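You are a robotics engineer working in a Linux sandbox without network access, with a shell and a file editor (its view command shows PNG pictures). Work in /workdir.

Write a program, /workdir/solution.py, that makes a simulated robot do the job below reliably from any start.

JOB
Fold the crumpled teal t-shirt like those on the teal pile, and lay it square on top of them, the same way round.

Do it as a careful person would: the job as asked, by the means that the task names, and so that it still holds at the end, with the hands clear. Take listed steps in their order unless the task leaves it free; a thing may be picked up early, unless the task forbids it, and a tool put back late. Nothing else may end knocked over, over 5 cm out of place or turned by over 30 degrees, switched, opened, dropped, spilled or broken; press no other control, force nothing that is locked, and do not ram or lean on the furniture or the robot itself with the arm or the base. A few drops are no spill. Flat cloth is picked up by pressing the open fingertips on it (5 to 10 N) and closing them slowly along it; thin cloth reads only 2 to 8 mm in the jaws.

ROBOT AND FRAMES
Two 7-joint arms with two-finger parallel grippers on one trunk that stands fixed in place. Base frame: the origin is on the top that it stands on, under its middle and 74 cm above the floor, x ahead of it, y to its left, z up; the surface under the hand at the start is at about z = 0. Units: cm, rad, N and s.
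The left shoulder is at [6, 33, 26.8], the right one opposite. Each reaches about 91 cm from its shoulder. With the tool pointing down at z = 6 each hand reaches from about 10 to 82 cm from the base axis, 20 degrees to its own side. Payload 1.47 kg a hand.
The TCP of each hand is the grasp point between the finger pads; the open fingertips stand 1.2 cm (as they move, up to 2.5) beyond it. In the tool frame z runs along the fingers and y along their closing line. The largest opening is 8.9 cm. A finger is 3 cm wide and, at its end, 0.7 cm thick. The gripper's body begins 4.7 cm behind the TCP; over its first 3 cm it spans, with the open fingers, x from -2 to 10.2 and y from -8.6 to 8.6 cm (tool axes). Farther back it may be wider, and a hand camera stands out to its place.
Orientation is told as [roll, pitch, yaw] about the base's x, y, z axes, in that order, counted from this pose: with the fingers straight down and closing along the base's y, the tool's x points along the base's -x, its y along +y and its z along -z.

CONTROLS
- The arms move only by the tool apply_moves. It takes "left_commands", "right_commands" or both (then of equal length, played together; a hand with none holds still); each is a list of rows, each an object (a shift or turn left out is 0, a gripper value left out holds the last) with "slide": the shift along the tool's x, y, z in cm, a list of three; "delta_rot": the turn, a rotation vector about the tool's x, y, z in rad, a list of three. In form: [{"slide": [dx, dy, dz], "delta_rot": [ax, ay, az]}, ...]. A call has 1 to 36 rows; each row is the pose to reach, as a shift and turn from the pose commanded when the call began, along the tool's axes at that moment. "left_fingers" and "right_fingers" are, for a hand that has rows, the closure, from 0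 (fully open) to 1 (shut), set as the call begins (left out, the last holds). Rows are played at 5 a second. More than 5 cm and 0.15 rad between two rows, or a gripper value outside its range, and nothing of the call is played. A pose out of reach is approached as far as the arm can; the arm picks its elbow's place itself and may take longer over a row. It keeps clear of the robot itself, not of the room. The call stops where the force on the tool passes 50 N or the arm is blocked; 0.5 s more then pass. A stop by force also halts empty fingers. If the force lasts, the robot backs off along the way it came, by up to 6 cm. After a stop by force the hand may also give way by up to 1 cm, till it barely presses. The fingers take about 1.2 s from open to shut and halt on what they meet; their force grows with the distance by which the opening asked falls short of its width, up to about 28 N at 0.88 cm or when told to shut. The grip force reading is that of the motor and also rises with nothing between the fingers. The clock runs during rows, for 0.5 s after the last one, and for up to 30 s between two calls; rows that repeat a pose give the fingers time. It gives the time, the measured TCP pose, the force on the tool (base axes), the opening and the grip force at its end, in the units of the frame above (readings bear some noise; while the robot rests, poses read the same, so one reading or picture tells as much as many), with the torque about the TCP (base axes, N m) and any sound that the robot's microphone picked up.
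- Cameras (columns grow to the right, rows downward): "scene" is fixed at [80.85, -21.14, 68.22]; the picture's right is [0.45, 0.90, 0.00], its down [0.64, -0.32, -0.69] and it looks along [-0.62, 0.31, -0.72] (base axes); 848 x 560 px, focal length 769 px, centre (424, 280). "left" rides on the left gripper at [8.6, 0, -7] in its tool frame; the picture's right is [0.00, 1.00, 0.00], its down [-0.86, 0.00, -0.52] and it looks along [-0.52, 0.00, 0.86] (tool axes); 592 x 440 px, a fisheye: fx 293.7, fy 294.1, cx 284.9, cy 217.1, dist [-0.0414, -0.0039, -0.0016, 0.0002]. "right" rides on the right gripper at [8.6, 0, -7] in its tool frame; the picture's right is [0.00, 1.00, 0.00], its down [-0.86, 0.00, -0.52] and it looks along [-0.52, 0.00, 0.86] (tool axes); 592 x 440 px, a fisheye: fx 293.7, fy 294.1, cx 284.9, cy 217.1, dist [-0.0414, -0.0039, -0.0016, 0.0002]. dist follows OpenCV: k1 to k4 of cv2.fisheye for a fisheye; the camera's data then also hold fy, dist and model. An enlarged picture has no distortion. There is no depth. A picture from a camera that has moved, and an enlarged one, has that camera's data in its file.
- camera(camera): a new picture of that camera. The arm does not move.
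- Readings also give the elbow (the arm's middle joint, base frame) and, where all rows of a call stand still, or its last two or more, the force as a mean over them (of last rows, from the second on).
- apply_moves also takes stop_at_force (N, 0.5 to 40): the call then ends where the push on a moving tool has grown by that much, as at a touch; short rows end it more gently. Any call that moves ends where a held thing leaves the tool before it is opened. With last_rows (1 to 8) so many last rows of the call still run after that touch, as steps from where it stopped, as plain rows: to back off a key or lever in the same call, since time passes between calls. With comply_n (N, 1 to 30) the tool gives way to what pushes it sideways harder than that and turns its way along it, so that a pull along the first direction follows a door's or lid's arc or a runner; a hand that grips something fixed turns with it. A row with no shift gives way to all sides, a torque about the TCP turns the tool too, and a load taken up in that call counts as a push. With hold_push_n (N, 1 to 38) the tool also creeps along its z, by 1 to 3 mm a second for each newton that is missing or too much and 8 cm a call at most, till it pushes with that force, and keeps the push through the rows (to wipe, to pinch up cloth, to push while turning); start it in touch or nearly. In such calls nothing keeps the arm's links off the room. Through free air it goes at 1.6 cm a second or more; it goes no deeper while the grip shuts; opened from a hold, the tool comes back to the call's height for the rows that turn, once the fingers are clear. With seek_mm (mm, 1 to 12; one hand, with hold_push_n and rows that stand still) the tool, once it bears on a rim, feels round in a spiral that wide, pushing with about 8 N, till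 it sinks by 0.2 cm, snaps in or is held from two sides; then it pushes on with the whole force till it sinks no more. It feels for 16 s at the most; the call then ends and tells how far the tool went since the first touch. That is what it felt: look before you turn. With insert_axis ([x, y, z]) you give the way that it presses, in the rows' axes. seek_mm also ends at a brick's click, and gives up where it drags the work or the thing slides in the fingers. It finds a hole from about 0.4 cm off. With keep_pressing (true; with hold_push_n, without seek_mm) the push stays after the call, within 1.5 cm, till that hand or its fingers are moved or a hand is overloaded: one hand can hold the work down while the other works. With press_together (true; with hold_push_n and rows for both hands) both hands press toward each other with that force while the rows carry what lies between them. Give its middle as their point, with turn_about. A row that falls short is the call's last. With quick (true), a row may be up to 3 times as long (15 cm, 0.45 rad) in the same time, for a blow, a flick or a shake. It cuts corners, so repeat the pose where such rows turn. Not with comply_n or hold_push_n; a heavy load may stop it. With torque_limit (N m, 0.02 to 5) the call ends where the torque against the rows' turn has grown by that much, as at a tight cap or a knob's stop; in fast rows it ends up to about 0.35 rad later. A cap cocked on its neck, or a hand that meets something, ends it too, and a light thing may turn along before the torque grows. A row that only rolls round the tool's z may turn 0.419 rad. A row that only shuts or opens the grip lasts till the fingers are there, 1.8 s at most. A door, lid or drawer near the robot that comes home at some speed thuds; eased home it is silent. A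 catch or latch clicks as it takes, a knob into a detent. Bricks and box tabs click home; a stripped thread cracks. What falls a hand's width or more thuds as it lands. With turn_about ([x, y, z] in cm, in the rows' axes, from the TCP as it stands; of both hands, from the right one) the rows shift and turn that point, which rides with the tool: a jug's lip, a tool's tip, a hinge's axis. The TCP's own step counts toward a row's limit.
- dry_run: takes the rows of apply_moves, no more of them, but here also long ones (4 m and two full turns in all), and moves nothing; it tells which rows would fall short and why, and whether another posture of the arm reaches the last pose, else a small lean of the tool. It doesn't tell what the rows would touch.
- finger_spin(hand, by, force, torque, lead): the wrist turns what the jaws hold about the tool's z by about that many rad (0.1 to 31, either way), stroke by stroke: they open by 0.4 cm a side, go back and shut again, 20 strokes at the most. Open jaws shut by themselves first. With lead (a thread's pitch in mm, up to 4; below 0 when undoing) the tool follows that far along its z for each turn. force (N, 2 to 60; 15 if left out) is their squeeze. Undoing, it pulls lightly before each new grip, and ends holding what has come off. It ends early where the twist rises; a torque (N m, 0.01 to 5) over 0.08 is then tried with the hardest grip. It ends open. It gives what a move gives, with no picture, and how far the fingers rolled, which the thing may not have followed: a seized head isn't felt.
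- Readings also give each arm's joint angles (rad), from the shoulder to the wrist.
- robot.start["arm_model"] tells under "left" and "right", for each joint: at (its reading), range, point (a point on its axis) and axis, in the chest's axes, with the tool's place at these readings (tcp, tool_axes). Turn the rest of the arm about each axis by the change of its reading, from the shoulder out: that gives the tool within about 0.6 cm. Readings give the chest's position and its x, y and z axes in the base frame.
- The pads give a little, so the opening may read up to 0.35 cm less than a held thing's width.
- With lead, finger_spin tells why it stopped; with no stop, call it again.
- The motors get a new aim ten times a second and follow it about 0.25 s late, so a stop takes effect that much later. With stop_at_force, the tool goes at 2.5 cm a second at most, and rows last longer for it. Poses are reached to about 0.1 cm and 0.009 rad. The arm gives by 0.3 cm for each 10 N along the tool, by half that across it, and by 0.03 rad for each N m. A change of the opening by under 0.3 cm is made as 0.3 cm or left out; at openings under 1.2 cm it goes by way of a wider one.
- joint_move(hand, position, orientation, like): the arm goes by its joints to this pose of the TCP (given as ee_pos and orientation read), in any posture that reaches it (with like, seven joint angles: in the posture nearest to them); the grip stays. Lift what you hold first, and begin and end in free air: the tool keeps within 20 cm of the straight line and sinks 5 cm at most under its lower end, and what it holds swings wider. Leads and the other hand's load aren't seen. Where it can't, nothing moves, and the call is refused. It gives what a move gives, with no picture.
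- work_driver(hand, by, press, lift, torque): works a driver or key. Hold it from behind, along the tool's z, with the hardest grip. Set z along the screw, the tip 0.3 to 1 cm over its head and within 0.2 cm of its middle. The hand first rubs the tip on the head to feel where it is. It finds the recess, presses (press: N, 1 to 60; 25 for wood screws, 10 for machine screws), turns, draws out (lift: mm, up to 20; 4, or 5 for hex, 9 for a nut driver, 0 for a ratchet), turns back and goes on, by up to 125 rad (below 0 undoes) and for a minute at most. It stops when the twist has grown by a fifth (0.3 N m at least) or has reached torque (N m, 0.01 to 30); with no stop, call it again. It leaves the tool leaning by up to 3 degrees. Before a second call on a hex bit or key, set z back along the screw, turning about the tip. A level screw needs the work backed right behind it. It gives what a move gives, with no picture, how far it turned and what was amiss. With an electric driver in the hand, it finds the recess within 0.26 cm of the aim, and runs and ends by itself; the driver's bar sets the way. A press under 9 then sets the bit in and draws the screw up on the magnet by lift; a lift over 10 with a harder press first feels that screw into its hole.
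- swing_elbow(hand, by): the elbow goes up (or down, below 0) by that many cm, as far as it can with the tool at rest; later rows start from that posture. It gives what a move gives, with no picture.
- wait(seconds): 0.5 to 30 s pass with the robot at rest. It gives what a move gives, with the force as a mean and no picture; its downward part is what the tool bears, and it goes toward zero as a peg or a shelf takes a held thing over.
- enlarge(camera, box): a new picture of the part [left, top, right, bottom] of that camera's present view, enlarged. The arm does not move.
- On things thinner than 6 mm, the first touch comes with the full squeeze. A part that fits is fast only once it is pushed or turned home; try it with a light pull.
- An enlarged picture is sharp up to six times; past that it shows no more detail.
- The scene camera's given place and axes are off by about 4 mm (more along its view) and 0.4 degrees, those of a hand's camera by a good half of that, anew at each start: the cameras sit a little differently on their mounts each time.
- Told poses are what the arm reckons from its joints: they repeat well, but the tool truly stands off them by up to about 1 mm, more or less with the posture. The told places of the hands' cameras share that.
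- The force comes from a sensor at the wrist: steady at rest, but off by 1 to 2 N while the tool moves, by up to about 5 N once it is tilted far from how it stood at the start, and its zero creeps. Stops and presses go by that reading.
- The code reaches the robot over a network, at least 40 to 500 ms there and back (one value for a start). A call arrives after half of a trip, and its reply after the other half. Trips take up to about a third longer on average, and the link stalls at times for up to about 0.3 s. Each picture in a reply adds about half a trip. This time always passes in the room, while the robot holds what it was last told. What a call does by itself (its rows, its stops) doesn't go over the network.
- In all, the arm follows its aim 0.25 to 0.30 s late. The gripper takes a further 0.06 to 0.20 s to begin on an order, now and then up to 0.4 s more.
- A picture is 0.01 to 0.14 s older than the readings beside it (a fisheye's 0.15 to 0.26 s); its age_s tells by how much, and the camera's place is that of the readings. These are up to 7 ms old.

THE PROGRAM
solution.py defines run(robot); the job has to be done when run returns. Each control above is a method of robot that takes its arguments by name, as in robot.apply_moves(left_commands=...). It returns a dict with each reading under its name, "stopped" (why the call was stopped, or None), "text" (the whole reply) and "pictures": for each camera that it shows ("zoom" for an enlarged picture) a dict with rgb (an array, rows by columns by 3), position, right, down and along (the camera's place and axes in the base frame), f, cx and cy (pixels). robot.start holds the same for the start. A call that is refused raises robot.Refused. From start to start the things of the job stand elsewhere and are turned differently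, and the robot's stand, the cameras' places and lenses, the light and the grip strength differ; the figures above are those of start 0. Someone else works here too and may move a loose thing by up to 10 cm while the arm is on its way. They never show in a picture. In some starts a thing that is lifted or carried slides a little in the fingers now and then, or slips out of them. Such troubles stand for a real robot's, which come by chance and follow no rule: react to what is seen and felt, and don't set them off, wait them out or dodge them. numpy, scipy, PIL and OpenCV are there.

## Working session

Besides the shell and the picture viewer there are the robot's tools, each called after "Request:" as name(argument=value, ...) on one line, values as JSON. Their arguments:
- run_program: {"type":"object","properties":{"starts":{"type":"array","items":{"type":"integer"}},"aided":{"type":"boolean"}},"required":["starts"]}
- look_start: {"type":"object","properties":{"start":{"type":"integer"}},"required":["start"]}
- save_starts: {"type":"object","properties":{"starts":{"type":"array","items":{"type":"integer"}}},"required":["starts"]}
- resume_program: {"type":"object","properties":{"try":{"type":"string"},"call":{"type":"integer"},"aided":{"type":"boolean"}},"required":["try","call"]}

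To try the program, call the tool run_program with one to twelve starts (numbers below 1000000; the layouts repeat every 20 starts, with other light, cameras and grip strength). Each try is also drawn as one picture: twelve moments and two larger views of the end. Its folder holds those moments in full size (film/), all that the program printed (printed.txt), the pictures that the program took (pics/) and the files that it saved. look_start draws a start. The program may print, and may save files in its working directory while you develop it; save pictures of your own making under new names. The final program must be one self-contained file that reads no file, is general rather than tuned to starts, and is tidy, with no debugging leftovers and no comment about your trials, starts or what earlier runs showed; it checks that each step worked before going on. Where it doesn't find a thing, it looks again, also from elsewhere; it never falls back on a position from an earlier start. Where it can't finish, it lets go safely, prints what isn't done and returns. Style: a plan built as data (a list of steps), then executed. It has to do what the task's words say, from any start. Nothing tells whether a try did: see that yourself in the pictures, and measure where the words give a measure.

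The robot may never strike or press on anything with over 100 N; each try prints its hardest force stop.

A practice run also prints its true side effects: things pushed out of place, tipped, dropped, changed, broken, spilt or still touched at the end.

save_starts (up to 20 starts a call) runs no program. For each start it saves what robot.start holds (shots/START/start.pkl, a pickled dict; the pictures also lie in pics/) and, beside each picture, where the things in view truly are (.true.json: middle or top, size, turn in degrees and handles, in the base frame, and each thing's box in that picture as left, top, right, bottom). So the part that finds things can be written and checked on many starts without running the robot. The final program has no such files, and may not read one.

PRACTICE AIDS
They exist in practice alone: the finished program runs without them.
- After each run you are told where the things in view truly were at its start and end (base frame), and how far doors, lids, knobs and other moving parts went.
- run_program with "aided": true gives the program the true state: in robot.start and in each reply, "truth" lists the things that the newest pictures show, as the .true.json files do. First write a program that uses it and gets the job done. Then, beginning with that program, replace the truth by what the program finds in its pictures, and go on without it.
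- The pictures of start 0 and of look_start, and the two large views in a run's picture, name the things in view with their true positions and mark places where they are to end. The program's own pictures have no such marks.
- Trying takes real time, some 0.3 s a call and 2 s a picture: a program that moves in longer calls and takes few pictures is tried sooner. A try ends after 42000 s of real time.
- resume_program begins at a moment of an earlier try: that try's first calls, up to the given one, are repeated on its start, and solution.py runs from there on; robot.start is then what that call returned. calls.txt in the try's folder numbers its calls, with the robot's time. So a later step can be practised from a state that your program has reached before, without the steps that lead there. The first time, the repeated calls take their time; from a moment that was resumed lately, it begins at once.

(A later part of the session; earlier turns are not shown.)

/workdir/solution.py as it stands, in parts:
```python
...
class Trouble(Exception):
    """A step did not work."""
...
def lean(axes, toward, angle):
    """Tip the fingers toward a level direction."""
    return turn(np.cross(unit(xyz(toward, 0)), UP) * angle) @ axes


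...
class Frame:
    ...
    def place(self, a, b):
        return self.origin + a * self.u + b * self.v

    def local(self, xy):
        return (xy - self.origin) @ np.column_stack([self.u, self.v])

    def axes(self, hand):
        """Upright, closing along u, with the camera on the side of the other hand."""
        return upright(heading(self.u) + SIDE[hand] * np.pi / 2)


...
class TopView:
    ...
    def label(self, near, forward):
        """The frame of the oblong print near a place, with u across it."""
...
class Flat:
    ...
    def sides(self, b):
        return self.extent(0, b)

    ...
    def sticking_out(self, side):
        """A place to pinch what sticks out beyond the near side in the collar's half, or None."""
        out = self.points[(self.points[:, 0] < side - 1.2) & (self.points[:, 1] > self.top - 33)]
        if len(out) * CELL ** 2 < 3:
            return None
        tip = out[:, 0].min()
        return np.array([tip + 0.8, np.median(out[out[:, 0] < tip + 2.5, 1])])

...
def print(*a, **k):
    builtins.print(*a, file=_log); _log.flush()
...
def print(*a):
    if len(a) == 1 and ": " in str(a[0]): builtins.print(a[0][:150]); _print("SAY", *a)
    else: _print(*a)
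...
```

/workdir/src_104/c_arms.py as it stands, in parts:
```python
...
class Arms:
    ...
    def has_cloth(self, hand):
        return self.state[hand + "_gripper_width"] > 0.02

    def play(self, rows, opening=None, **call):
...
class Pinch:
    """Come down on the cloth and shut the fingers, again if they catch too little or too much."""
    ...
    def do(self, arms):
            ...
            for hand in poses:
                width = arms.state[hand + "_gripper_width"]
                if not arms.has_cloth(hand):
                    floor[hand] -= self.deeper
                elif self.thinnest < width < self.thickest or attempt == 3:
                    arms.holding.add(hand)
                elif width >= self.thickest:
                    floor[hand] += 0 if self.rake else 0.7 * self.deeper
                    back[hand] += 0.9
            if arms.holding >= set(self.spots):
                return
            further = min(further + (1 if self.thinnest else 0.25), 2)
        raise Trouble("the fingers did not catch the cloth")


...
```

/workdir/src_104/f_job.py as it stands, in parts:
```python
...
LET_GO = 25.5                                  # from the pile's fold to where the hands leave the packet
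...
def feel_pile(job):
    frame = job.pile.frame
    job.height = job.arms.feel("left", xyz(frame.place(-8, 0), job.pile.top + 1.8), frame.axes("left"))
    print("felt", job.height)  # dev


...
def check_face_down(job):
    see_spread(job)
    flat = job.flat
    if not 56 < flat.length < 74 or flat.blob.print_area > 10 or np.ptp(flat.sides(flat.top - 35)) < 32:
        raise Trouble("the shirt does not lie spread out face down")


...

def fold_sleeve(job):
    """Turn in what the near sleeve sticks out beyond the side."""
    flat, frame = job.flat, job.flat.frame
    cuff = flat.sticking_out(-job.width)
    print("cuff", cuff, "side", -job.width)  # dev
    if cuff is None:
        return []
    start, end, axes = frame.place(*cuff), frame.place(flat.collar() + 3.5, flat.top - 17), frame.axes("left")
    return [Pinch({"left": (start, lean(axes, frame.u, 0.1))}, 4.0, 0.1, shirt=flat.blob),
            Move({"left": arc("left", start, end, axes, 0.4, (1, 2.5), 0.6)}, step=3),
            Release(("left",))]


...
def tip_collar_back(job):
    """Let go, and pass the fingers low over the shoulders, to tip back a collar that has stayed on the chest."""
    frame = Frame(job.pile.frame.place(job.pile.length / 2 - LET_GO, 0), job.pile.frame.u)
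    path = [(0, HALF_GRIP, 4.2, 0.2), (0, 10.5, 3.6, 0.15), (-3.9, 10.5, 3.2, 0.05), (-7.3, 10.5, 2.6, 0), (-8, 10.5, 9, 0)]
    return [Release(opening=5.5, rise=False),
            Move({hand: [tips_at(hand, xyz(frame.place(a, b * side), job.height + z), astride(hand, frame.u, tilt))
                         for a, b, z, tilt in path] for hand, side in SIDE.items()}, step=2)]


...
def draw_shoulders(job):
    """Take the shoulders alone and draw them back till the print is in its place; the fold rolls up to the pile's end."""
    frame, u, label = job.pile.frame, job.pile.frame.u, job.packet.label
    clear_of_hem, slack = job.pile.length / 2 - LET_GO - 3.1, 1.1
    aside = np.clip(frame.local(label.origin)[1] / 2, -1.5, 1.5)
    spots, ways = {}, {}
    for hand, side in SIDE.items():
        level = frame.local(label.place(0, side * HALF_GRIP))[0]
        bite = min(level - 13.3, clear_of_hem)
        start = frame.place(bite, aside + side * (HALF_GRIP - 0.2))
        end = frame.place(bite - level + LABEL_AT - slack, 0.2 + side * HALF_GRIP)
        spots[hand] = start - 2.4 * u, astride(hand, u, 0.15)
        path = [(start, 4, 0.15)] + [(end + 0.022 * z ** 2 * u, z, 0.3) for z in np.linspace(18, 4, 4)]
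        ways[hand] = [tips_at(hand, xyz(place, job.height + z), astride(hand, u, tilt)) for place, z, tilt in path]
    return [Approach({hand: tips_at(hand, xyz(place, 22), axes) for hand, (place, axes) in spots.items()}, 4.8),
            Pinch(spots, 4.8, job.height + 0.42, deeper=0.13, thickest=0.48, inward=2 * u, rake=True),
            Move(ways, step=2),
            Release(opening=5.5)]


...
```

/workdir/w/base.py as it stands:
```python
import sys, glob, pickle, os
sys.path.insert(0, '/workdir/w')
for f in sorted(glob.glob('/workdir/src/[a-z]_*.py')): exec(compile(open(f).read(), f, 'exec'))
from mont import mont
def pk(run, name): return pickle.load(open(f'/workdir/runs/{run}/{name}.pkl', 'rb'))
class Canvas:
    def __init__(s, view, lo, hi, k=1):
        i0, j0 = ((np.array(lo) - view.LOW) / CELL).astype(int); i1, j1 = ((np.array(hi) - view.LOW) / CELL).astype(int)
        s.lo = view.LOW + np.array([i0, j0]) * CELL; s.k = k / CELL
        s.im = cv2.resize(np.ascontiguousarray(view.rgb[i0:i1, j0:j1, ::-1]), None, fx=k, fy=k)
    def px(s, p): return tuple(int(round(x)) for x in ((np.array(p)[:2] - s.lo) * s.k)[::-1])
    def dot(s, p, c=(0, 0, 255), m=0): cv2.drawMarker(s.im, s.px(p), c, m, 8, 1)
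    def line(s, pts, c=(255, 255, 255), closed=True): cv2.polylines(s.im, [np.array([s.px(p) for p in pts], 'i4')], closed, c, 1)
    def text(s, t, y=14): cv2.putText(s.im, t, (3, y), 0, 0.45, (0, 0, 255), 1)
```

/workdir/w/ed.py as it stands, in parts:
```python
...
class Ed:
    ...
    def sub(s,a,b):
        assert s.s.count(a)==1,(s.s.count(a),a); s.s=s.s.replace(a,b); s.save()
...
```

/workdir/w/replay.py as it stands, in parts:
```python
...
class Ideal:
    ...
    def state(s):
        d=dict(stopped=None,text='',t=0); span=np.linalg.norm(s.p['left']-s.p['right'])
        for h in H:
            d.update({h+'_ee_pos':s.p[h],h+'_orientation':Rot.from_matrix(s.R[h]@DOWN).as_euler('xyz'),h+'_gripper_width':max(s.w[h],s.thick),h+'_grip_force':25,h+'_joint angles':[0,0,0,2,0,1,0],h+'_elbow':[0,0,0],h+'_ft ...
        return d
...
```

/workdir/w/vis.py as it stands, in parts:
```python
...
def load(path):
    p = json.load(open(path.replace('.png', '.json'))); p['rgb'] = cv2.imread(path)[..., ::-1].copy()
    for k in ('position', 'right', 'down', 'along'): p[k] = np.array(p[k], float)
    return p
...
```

View /workdir/w/o1.jpg

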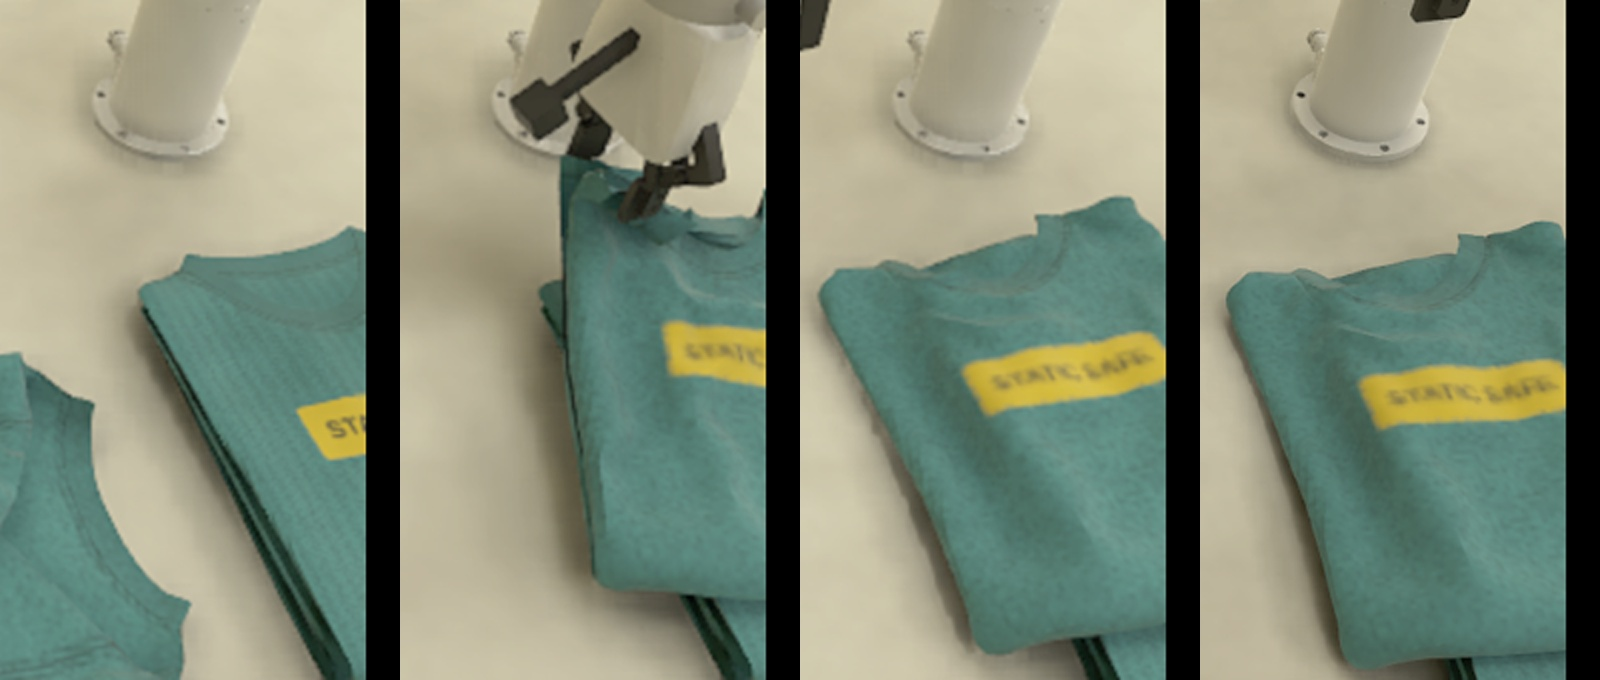

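View /workdir/w/o2.jpg

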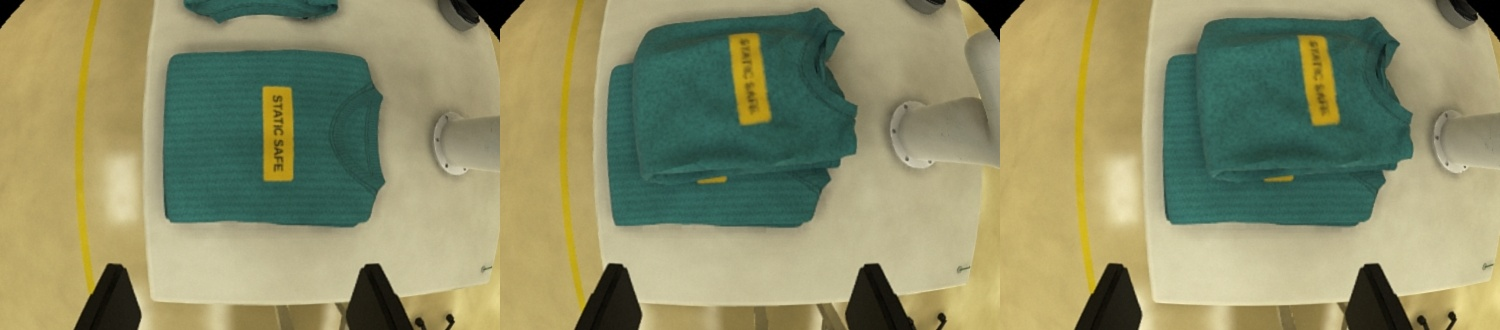

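```bash
cd /workdir/w; cat ed.py; cat > x.py <<'E'
from ed import Ed
e=Ed('c_arms.py')
e.sub('''        return self.state[hand + "_gripper_width"] > 0.02
''','''        """Fingers that have stalled on the table stand a little open, but do not squeeze."""
        return self.state[hand + "_gripper_width"] > (0.02 if self.state[hand + "_grip_force"] > 4 else 0.16)
''')
e.sub("back[hand] += 0.9","back[hand] += 0.55")
e=Ed('f_job.py')
e.sub('''def fold_sleeve(job):
    """Turn in what the near sleeve sticks out beyond the side."""
    flat, frame = job.flat, job.flat.frame
    cuff = flat.sticking_out(-job.width)
''','''def loose_cuff(job):
    """A place to pinch what the near sleeve sticks out beyond the strip's side, or None."""
    return job.flat.sticking_out(min(-job.width, job.flat.sides(job.flat.top - 35)[0]) - 0.5)


def fold_sleeve(job):
    """Turn the near sleeve in; what sticks out only a little is carried only a little way."""
    flat, frame, cuff = job.flat, job.flat.frame, loose_cuff(job)
''')
e.sub('''frame.axes("left")
    return [Pinch({"left": (start, lean(axes, frame.u, 0.1))}''','''frame.axes("left")
    end = start + (end - start) * min((-job.width - cuff[0]) / 5, 1)
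    return [Pinch({"left": (start, lean(axes, frame.u, 0.1))}''')
e.sub('''    flat = job.flat
    if flat.sticking_out(min(-job.width, flat.sides(flat.top - 35)[0]) - 0.5) is not None:
''','''    if loose_cuff(job) is not None:
''')
e.sub("(-7.3, 10.5, 2.6, 0), (-8, 10.5, 9, 0)]","(-7.3, 10.5, 2.6, 0), (-6, 10.5, 9, 0)]")
e.sub('''    frame = job.pile.frame
    dragged =''','''    frame = job.pile.frame
    if abs(frame.local(job.packet.label.origin)[1]) > 5:
        raise Trouble("the shirt has slid off the pile")
    dragged =''')
e.sub("job.pile.length / 2 - LET_GO - 3.1, 1.1","job.pile.length / 2 - LET_GO - 1.5, 1.1")
e.sub("np.clip(frame.local(label.origin)[1] / 2, -1.5, 1.5)","np.clip(frame.local(label.place(-10, 0))[1] / 2, -1.5, 1.5)")
e.sub("min(level - 13.3, clear_of_hem)","min(level - 13, clear_of_hem)")
e.sub("thickest=0.48, inward=2 * u","thickest=0.5, inward=4 * u")
E
python3 x.py; cd ..; diff -r src_104 src; sh mk.sh final; cp solution.py w/new.py; cat src_104/[a-z]_*.py | grep -v '# dev$' > w/old.py; cat w/replay.py | head -40; time python3 w/replay.py runs/092_start346 w/old.py solution.py | tail -8 | cut -c1-200
```

```text
import re
class Ed:
    def __init__(s,p): s.p='/workdir/src/'+p; s.s=open(s.p).read()
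    def sub(s,a,b):
        assert s.s.count(a)==1,(s.s.count(a),a); s.s=s.s.replace(a,b); s.save()
    def func(s,name,new):
        m=re.search(r'^(def|class) %s\b.*?\n\n\n'%name,s.s,re.S|re.M); s.s=s.s[:m.start()]+(new.strip('\n')+'\n\n\n' if new else '')+s.s[m.end():]; s.save()
    def save(s): open(s.p,'w').write(s.s)
diff -r src_104/c_arms.py src/c_arms.py
23c23,24
<         return self.state[hand + "_gripper_width"] > 0.02
---
>         """Fingers that have stalled on the table stand a little open, but do not squeeze."""
>         return self.state[hand + "_gripper_width"] > (0.02 if self.state[hand + "_grip_force"] > 4 else 0.16)
226c227
<                     back[hand] += 0.9
---
>                     back[hand] += 0.55
diff -r src_104/f_job.py src/f_job.py
288a289,293
> def loose_cuff(job):
>     """A place to pinch what the near sleeve sticks out beyond the strip's side, or None."""
>     return job.flat.sticking_out(min(-job.width, job.flat.sides(job.flat.top - 35)[0]) - 0.5)
> 
> 
290,292c295,296
<     """Turn in what the near sleeve sticks out beyond the side."""
<     flat, frame = job.flat, job.flat.frame
<     cuff = flat.sticking_out(-job.width)
---
>     """Turn the near sleeve in; what sticks out only a little is carried only a little way."""
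>     flat, frame, cuff = job.flat, job.flat.frame, loose_cuff(job)
296a301
>     end = start + (end - start) * min((-job.width - cuff[0]) / 5, 1)
304,305c309
<     flat = job.flat
<     if flat.sticking_out(min(-job.width, flat.sides(flat.top - 35)[0]) - 0.5) is not None:
---
>     if loose_cuff(job) is not None:
409c413
<     path = [(0, HALF_GRIP, 4.2, 0.2), (0, 10.5, 3.6, 0.15), (-3.9, 10.5, 3.2, 0.05), (-7.3, 10.5, 2.6, 0), (-8, 10.5, 9, 0)]
---
>     path = [(0, HALF_GRIP, 4.2, 0.2), (0, 10.5, 3.6, 0.15), (-3.9, 10.5, 3.2, 0.05), (-7.3, 10.5, 2.6, 0), (-6, 10.5, 9, 0)]
423a428,429
>     if abs(frame.local(job.packet.label.origin)[1]) > 5:
>         raise Trouble("the shirt has slid off the pile")
433,434c439,440
<     clear_of_hem, slack = job.pile.length / 2 - LET_GO - 3.1, 1.1
<     aside = np.clip(frame.local(label.origin)[1] / 2, -1.5, 1.5)
---
>     clear_of_hem, slack = job.pile.length / 2 - LET_GO - 1.5, 1.1
>     aside = np.clip(frame.local(label.place(-10, 0))[1] / 2, -1.5, 1.5)
438c444
<         bite = min(level - 13.3, clear_of_hem)
---
>         bite = min(level - 13, clear_of_hem)
445c451
<             Pinch(spots, 4.8, job.height + 0.42, deeper=0.13, thickest=0.48, inward=2 * u, rake=True),
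---
>             Pinch(spots, 4.8, job.height + 0.42, deeper=0.13, thickest=0.5, inward=4 * u, rake=True),
"""replay.py run solA solB: run programs against a run's pictures with an ideal robot; list the calls whose end poses differ"""
import sys,glob,os,re,numpy as np,types,builtins
sys.path.insert(0,'/workdir/w')
from vis import load
from scipy.spatial.transform import Rotation as Rot
DOWN=np.diag([-1.,1,-1]); H=('left','right')
class Ideal:
    class Refused(Exception): pass
    def __init__(s,run,skip=()):
        s.pics=[f for f in sorted(glob.glob(run+'/pics/*.png')) if '/000_' not in f and not any('/%s_'%k in f for k in skip)]
        s.p={'left':np.array([41.,21,29]),'right':np.array([42.,-20,30])}; s.R={h:DOWN for h in H}; s.w=dict.fromkeys(H,8.9); s.calls=[]; s.thick=0.31; s.start=s.state()
    def state(s):
        d=dict(stopped=None,text='',t=0); span=np.linalg.norm(s.p['left']-s.p['right'])
        for h in H:
            d.update({h+'_ee_pos':s.p[h],h+'_orientation':Rot.from_matrix(s.R[h]@DOWN).as_euler('xyz'),h+'_gripper_width':max(s.w[h],s.thick),h+'_grip_force':25,h+'_joint angles':[0,0,0,2,0,1,0],h+'_elbow':[0,0,0],h+'_ft_force':[0,0.4*span*(-1 if h=='left' else 1),0]})
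        return d
    def note(s,name,n=0):
        fr=[f.function for f in __import__('inspect').stack(0)]
        s.calls.append((name,n,np.r_[s.p['left'],s.p['right'],10*s.R['left'].ravel(),10*s.R['right'].ravel(),s.w['left'],s.w['right']])); return s.state()
    def apply_moves(s,**k):
        for h in H:
            if h+'_commands' in k:
                cs=k[h+'_commands']; b=dict(slide=[0,0,0],delta_rot=[0,0,0]); assert 0<len(cs)<=36
                for c in cs:
                    assert np.linalg.norm(np.subtract(c['slide'],b['slide']))<5 and (Rot.from_rotvec(c['delta_rot'])*Rot.from_rotvec(b['delta_rot']).inv()).magnitude()<0.15; b=c
                s.p[h]=s.p[h]+s.R[h]@c['slide']; s.R[h]=s.R[h]@Rot.from_rotvec(c['delta_rot']).as_matrix()
                if 'hold_push_n' in k: s.p[h][2]=6.3
                if h+'_fingers' in k:
                    if s.w[h]>6 and s.p[h][2]<4: s.thick=0.8
                    if s.w[h]>5 and s.p[h][2]>30: s.thick=0.31
                    s.w[h]=8.9*(1-k[h+'_fingers'])
        return s.note('move',len(cs))
    def joint_move(s,hand,position,orientation,like):
        s.p[hand]=np.array(position); s.R[hand]=Rot.from_euler('xyz',orientation).as_matrix()@DOWN; return s.note('joint')
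    def nxt(s,name):
        f=next(f for f in s.pics if f.endswith(name+'.png')); s.pics.remove(f); return {'pictures':{name:load(f)}}
    def camera(s,camera): return s.nxt(camera)
    def enlarge(s,camera,box): return s.nxt('zoom')
def play(run,sol,skip=()):
    m=types.ModuleType('sol'); sys.modules['sol']=m; os.chdir('/tmp'); exec(compile(open(sol).read(),sol,'exec'),m.__dict__); r=Ideal(run,skip); m.run(r); return r.calls
85 ('move', 8) 8 [34.2 56.4 24.5 34.  33.  24.4] [ 0.3   0.02  0.    0.3   0.03 -0.  ] 0.01
86 ('move', 4) 4 [34.2 56.4 12.  34.2 33.3 12. ] [ 0.3   0.02 -0.    0.31 -0.02  0.02] 0.2
87 ('move', 2) 2 [34.2 56.4  7.  34.2 33.3  7. ] [ 0.3   0.02  0.    0.31 -0.02  0.02] 0.2
88 ('move', 6) 6 [36.6 56.4  7.1 36.6 33.3  7.1] [ 0.3   0.02  0.    0.31 -0.02  0.02] 0.2
89 ('move', 19) 19 [32.3 56.7 10.3 32.3 33.3 10.3] [0.3 0.  0.  0.3 0.  0. ] 0.0
90 ('move', 4) 4 [32.3 56.7 10.3 32.3 33.3 10.3] [0.3 0.  0.  0.3 0.  0. ] 0.0
91 ('move', 3) 3 [31.1 56.7 22.1 31.1 33.3 22.1] [0.3 0.  0.  0.3 0.  0. ] 0.0
92 ('move', 7) 7 [31.1 56.7 22.1 38.5  5.3 30. ] [ 0.3  0.   0.   0.  -0.   0. ] 0.0
real	0m7.459s
user	0m7.171s
sys	0m0.605s
```

```bash
cd /workdir; cp -r src src_105; grep -c '# dev' solution.py; wc -l solution.py
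```

```text
0
1251 solution.py
```

Request:
run_program(starts=[387,388,389,390,391,392,393,394,395,396,398,399])

```text
start 387: the program ran to its end; ended at 252 s after 141 calls; force stops 0; side effects: none; picture: runs/105_start387/film.png
truly, at the start (base frame, cm): teal t-shirt middle [49.2, -9.0, 2.0], its own corners (two of the hem, then the upper outer ends) [[62.4, -8.9, 0.2], [58.7, -5.4, 0.2], [57.7, -8.5, 0.5], [53.7, -3.6, 6.8]], the middle of its top edge [42.3, -32.8, 0.8], 26% lying open; folded teal t-shirt middle [47.0, 34.9, 2.9], turned 91.0 degrees
truly, at the end (base frame, cm): teal t-shirt middle [47.3, 34.3, 5.1], its own corners (two of the hem, then the upper outer ends) [[33.8, 29.3, 5.2], [31.4, 44.7, 5.3], [41.6, 35.4, 4.4], [38.4, 37.0, 5.5]], the middle of its top edge [29.6, 33.8, 4.1], 30% lying open; folded teal t-shirt middle [47.0, 34.9, 2.9], turned 91.0 degrees; folded teal t-shirt middle [46.4, 35.7, 0.9], turned 89.0 degrees

start 388: the program ran to its end; ended at 242 s after 139 calls; force stops 0; side effects: none; picture: runs/105_start388/film.png
truly, at the start (base frame, cm): teal t-shirt middle [43.0, 5.1, 2.0], its own corners (two of the hem, then the upper outer ends) [[55.2, 10.2, 0.2], [50.4, 12.0, 0.2], [50.7, 8.8, 0.5], [45.1, 11.9, 6.8]], the middle of its top edge [45.5, -19.5, 0.8], 26% lying open
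truly, at the end (base frame, cm): teal t-shirt middle [44.8, 50.0, 5.4], its own corners (two of the hem, then the upper outer ends) [[31.6, 41.3, 4.4], [32.6, 57.7, 4.7], [42.7, 52.2, 4.8], [40.2, 48.2, 5.4]], the middle of its top edge [26.4, 50.0, 4.1], 29% lying open; folded teal t-shirt middle [42.0, 49.9, 2.9], turned 91.0 degrees; folded teal t-shirt middle [41.4, 50.7, 0.9], turned 89.0 degrees

start 389: the program ran to its end; ended at 291 s after 162 calls; force stops 0; side effects: none; picture: runs/105_start389/film.png
truly, at the start (base frame, cm): teal t-shirt middle [47.6, -0.4, 2.0], its own corners (two of the hem, then the upper outer ends) [[60.8, -1.4, 0.2], [57.3, 2.5, 0.2], [56.1, -0.6, 0.5], [52.5, 4.7, 6.8]], the middle of its top edge [38.8, -23.5, 0.8], 26% lying open; folded teal t-shirt middle [47.0, 45.0, 2.9], turned 91.0 degrees; folded teal t-shirt middle [46.4, 45.7, 0.9], turned 89.0 degrees
truly, at the end (base frame, cm): teal t-shirt middle [49.8, 44.9, 5.4], its own corners (two of the hem, then the upper outer ends) [[36.3, 35.4, 4.6], [38.8, 51.6, 4.3], [47.8, 49.0, 4.4], [41.7, 46.4, 4.4]], the middle of its top edge [31.3, 45.5, 4.1], 29% lying open; folded teal t-shirt middle [47.0, 45.0, 2.9], turned 91.0 degrees; folded teal t-shirt middle [46.4, 45.7, 0.9], turned 89.0 degrees
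hang it smooth: the hem is curled

start 390: the program ran to its end; ended at 276 s after 148 calls; force stops 0; side effects: none; picture: runs/105_start390/film.png
truly, at the start (base frame, cm): teal t-shirt middle [45.5, -2.1, 2.0], its own corners (two of the hem, then the upper outer ends) [[58.3, 0.7, 0.2], [53.9, 3.4, 0.2], [53.7, 0.1, 0.5], [48.7, 4.2, 6.8]], the middle of its top edge [43.7, -26.8, 0.8], 26% lying open; folded teal t-shirt middle [47.0, 45.0, 2.9], turned 91.0 degrees
truly, at the end (base frame, cm): teal t-shirt middle [48.9, 45.1, 5.4], its own corners (two of the hem, then the upper outer ends) [[36.3, 35.8, 4.4], [32.8, 56.9, 5.1], [43.0, 47.9, 4.4], [40.8, 45.0, 4.8]], the middle of its top edge [31.5, 45.4, 4.1], 30% lying open; folded teal t-shirt middle [47.0, 44.9, 2.9], turned 91.0 degrees; folded teal t-shirt middle [46.4, 45.7, 0.9], turned 89.0 degrees

start 391: the program ran to its end; ended at 241 s after 139 calls; force stops 0; side effects: none; picture: runs/105_start391/film.png
truly, at the start (base frame, cm): teal t-shirt middle [44.0, 2.6, 2.0], its own corners (two of the hem, then the upper outer ends) [[57.2, 3.2, 0.2], [53.3, 6.6, 0.2], [52.5, 3.5, 0.5], [48.2, 8.3, 6.8]], the middle of its top edge [38.1, -21.4, 0.8], 26% lying open; folded teal t-shirt middle [42.0, 44.9, 2.9], turned 91.0 degrees; folded teal t-shirt middle [41.4, 45.7, 0.9], turned 89.0 degrees
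truly, at the end (base frame, cm): teal t-shirt middle [44.2, 45.2, 5.2], its own corners (two of the hem, then the upper outer ends) [[31.0, 38.6, 4.7], [31.7, 53.2, 4.5], [40.1, 44.8, 4.4], [36.2, 47.8, 5.7]], the middle of its top edge [26.1, 45.0, 4.1], 30% lying open; folded teal t-shirt middle [42.0, 44.9, 2.9], turned 91.0 degrees; folded teal t-shirt middle [41.4, 45.7, 0.9], turned 89.0 degrees

start 392: the program ran to its end; ended at 238 s after 139 calls; force stops 0; side effects: none; picture: runs/105_start392/film.png
truly, at the start (base frame, cm): teal t-shirt middle [43.6, -1.8, 2.0], its own corners (two of the hem, then the upper outer ends) [[56.6, 0.2, 0.2], [52.4, 3.2, 0.2], [51.9, -0.1, 0.5], [47.2, 4.3, 6.8]], the middle of its top edge [40.2, -26.3, 0.8], 26% lying open; folded teal t-shirt middle [37.0, 44.9, 2.9], turned 91.0 degrees; folded teal t-shirt middle [36.4, 45.7, 0.9], turned 89.0 degrees
truly, at the end (base frame, cm): teal t-shirt middle [39.6, 45.1, 5.4], its own corners (two of the hem, then the upper outer ends) [[25.9, 40.0, 4.7], [26.7, 53.5, 4.1], [36.2, 43.4, 5.3], [32.2, 49.9, 6.1]], the middle of its top edge [21.0, 45.2, 4.1], 28% lying open; folded teal t-shirt middle [37.0, 44.9, 2.9], turned 91.0 degrees; folded teal t-shirt middle [36.4, 45.7, 0.9], turned 89.0 degrees

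start 393: the program ran to its end; ended at 313 s after 157 calls; force stops 0; side effects: none; picture: runs/105_start393/film.png
truly, at the start (base frame, cm): teal t-shirt middle [47.3, 2.7, 2.0], its own corners (two of the hem, then the upper outer ends) [[60.5, 3.3, 0.2], [56.6, 6.7, 0.1], [55.8, 3.5, 0.5], [51.6, 8.3, 6.8]], the middle of its top edge [41.4, -21.3, 0.8], 26% lying open; folded teal t-shirt middle [47.0, 44.9, 2.9], turned 91.0 degrees; folded teal t-shirt middle [46.4, 45.7, 0.9], turned 89.0 degrees
truly, at the end (base frame, cm): teal t-shirt middle [49.8, 44.5, 5.5], its own corners (two of the hem, then the upper outer ends) [[38.9, 37.7, 4.2], [36.9, 52.6, 4.5], [46.5, 45.4, 4.7], [42.9, 46.2, 5.9]], the middle of its top edge [32.4, 43.4, 4.1], 28% lying open; folded teal t-shirt middle [47.0, 44.9, 2.9], turned 91.0 degrees; folded teal t-shirt middle [46.4, 45.7, 0.9], turned 89.0 degrees
hang it smooth: the hem is curled

start 394: the program ran to its end; ended at 277 s after 140 calls; force stops 0; side effects: none; picture: runs/105_start394/film.png
truly, at the start (base frame, cm): teal t-shirt middle [45.1, -3.2, 2.0], its own corners (two of the hem, then the upper outer ends) [[56.9, 2.8, 0.2], [52.0, 4.3, 0.2], [52.5, 1.0, 0.5], [46.7, 3.7, 6.8]], the middle of its top edge [49.5, -27.5, 0.8], 26% lying open; folded teal t-shirt middle [47.0, 45.0, 2.9], turned 91.0 degrees; folded teal t-shirt middle [46.4, 45.7, 0.9], turned 89.0 degrees
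truly, at the end (base frame, cm): teal t-shirt middle [49.1, 44.6, 5.2], its own corners (two of the hem, then the upper outer ends) [[35.7, 36.1, 4.5], [35.8, 54.8, 4.1], [40.8, 49.4, 4.4], [41.6, 45.0, 4.9]], the middle of its top edge [30.8, 44.6, 4.1], 31% lying open; folded teal t-shirt middle [46.9, 45.0, 2.9], turned 91.0 degrees; folded teal t-shirt middle [46.4, 45.7, 0.9], turned 89.0 degrees

start 395: the program ran to its end; ended at 259 s after 147 calls; force stops 0; side effects: none; picture: runs/105_start395/film.png
truly, at the start (base frame, cm): teal t-shirt middle [48.3, 0.2, 2.0], its own corners (two of the hem, then the upper outer ends) [[61.4, 2.3, 0.2], [57.1, 5.2, 0.2], [56.7, 2.0, 0.5], [51.9, 6.3, 6.8]], the middle of its top edge [45.2, -24.4, 0.8], 26% lying open
truly, at the end (base frame, cm): teal t-shirt middle [48.9, 45.5, 5.1], its own corners (two of the hem, then the upper outer ends) [[35.8, 40.5, 4.8], [39.0, 52.6, 5.4], [45.4, 42.5, 4.6], [41.2, 48.0, 6.0]], the middle of its top edge [30.8, 45.1, 4.1], 29% lying open; folded teal t-shirt middle [47.0, 44.9, 2.9], turned 91.0 degrees; folded teal t-shirt middle [46.4, 45.7, 0.9], turned 89.0 degrees

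start 396: the program ran to its end; ended at 336 s after 165 calls; force stops 0; side effects: none; picture: runs/105_start396/film.png
truly, at the start (base frame, cm): teal t-shirt middle [44.3, 3.7, 2.0], its own corners (two of the hem, then the upper outer ends) [[56.9, 7.7, 0.2], [52.3, 10.0, 0.2], [52.3, 6.7, 0.5], [46.9, 10.3, 6.8]], the middle of its top edge [44.8, -21.0, 0.8], 26% lying open
truly, at the end (base frame, cm): teal t-shirt middle [44.9, 50.0, 5.3], its own corners (two of the hem, then the upper outer ends) [[32.7, 39.5, 4.1], [31.8, 58.7, 4.1], [45.0, 56.2, 4.4], [35.1, 47.0, 4.6]], the middle of its top edge [25.5, 50.5, 4.1], 30% lying open; folded teal t-shirt middle [42.0, 49.9, 2.9], turned 91.0 degrees; folded teal t-shirt middle [41.4, 50.7, 0.9], turned 89.0 degrees
hang it smooth: the hem is curled
bring the hem within reach: the shirt has been moved

start 398: the program ran to its end; ended at 278 s after 139 calls; force stops 0; side effects: none; picture: runs/105_start398/film.png
truly, at the start (base frame, cm): teal t-shirt middle [48.4, 8.6, 2.0], its own corners (two of the hem, then the upper outer ends) [[61.6, 9.6, 0.2], [57.6, 12.9, 0.2], [56.8, 9.6, 0.5], [52.5, 14.3, 6.8]], the middle of its top edge [43.1, -15.6, 0.8], 26% lying open
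truly, at the end (base frame, cm): teal t-shirt middle [49.7, 50.5, 5.3], its own corners (two of the hem, then the upper outer ends) [[36.6, 44.6, 5.1], [37.3, 58.0, 4.5], [47.3, 53.5, 5.2], [43.6, 49.9, 5.8]], the middle of its top edge [31.0, 49.7, 4.1], 31% lying open; folded teal t-shirt middle [47.0, 50.0, 2.9], turned 91.0 degrees; folded teal t-shirt middle [46.4, 50.7, 0.9], turned 89.0 degrees

start 399: the program ran to its end; ended at 243 s after 149 calls; force stops 0; side effects: none; picture: runs/105_start399/film.png
truly, at the start (base frame, cm): teal t-shirt middle [41.6, 6.7, 2.0], its own corners (two of the hem, then the upper outer ends) [[54.1, 11.0, 0.2], [49.4, 13.2, 0.2], [49.5, 9.9, 0.5], [44.1, 13.3, 6.8]], the middle of its top edge [42.7, -18.0, 0.8], 26% lying open
truly, at the end (base frame, cm): teal t-shirt middle [44.5, 49.9, 5.2], its own corners (two of the hem, then the upper outer ends) [[31.9, 44.0, 4.5], [31.6, 58.9, 4.1], [40.1, 51.1, 5.0], [35.2, 50.9, 5.2]], the middle of its top edge [25.9, 51.1, 4.1], 31% lying open; folded teal t-shirt middle [42.0, 49.9, 2.9], turned 91.0 degrees; folded teal t-shirt middle [41.4, 50.7, 0.9], turned 89.0 degrees
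```

```bash
cd /workdir; python3 w/fin.py runs/105_* | cut -c1-200
```

```text
105_start387 u -19.2..16.9 (36.1) v -15.4..13.5 (28.9) fill 0.94 h [5.2 5.8 6.6] top 0 neck None
105_start388 u -17.0..19.9 (36.9) v -15.0..14.4 (29.4) fill 0.91 h [5.2 6.6 7.4] top 0 neck None
105_start389 u -17.6..19.9 (37.5) v -14.9..14.4 (29.2) fill 0.91 h [5.2 6.6 7.6] top 0 neck None
105_start390 u -16.6..19.2 (35.9) v -14.4..15.4 (29.8) fill 0.94 h [5.  6.2 7.4] top 0 neck None
105_start391 u -17.8..19.1 (36.9) v -14.0..14.9 (28.9) fill 0.92 h [5.2 6.2 6.8] top 0 neck None
105_start392 u -17.5..19.2 (36.8) v -13.4..14.1 (27.5) fill 0.92 h [5.8 6.6 7.4] top 0 neck None
105_start393 u -16.9..18.6 (35.5) v -14.8..13.8 (28.5) fill 0.94 h [6.  7.  7.8] top 0 neck None
105_start394 u -17.5..18.9 (36.4) v -15.8..15.0 (30.8) fill 0.91 h [5.2 6.4 7. ] top 0 neck None
105_start395 u -17.8..18.4 (36.1) v -13.4..15.2 (28.6) fill 0.91 h [4.8 5.4 6.2] top 0 neck None
105_start396 u -17.2..19.9 (37.1) v -14.6..14.4 (29.0) fill 0.91 h [4.8 6.  7.4] top 0 neck None
105_start398 u -17.8..18.9 (36.6) v -14.6..14.9 (29.5) fill 0.93 h [5.4 6.4 7.2] top 0 neck None
105_start399 u -17.5..19.4 (36.9) v -15.4..14.9 (30.2) fill 0.92 h [4.4 5.6 6.6] top 0 neck None
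```

View /workdir/w/o.jpg

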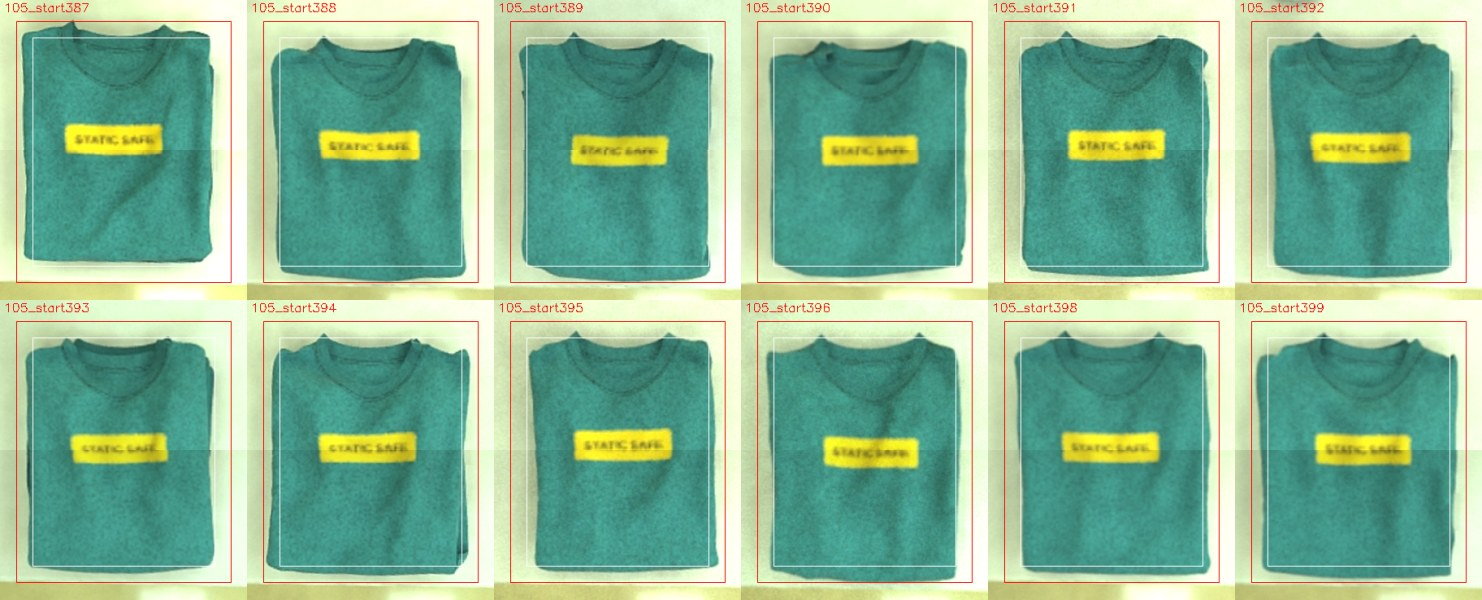

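```bash
cd /workdir; cp solution.py w/sol_105.py; ls shots; ls shots/5 shots/5/pics; for s in 5 17; do python3 - <<E
import json,glob
seen=set()
for f in glob.glob('shots/$s/pics/*.true.json'):
    d=json.load(open(f))
    for t in (d if isinstance(d,list) else d.get('things',d)):
        k=json.dumps({a:b for a,b in t.items() if a not in('box',)})
        if k not in seen: seen.add(k); print($s,k[:420])
E
done; ls -d runs/*_start* | awk -F'start' '{n=$2%20; if(n==5||n==17) print $0}'; python3 - <<'E'
import cv2,numpy as np
rows=[np.hstack([cv2.resize(cv2.imread(f'/workdir/shots/{s}/pics/000_{c}.png'),(560,390)) for c in ('scene','left','right')]) for s in (5,17)]
cv2.imwrite('/workdir/w/o.jpg',np.vstack(rows))
E
```

```text
0
1
10
11
12
13
14
15
16
17
18
19
2
3
4
5
6
7
8
9
shots/5:
pics
start.pkl

shots/5/pics:
000_left.json
000_left.png
000_left.true.json
000_right.json
000_right.png
000_right.true.json
000_scene.json
000_scene.png
000_scene.true.json
5 {"name": "teal t-shirt", "centre": [25.7, -3.0, 2.0], "corners": [[2.1, -11.8, 1.8], [4.3, -21.1, 0.8], [50.3, 1.3, 0.7], [44.2, 6.8, 1.9]], "top_z": 8.9, "own_corners": [[35.5, -11.9, 0.2], [35.2, -6.7, 0.2], [32.3, -8.4, 0.5], [32.8, -2.0, 6.8]], "lies_open": 0.26, "neck": [4.5, -15.7, 0.8]}
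5 {"name": "folded teal t-shirt", "centre": [58.0, 33.9, 2.9], "size": [28.6, 37.2, 2.0], "yaw": 46.0, "tilt": 0, "foot_top_z": [2.0, 3.9]}
5 {"name": "folded teal t-shirt", "centre": [58.0, 34.8, 0.9], "size": [28.6, 37.2, 2.0], "yaw": 44.0, "tilt": 0, "foot_top_z": [-0.4, 2.2]}
17 {"name": "teal t-shirt", "centre": [45.8, 1.5, 2.0], "corners": [[25.9, -14.0, 1.8], [30.8, -22.2, 0.8], [67.9, 13.0, 0.7], [60.5, 16.4, 1.9]], "top_z": 8.9, "own_corners": [[57.7, -4.1, 0.2], [55.9, 0.8, 0.2], [53.7, -1.7, 0.5], [52.2, 4.5, 6.8]], "lies_open": 0.26, "neck": [29.3, -17.0, 0.8]}
runs/010_start17
runs/010_start5
runs/018_start25
runs/087_start17
runs/090_start337
runs/090_start345
```

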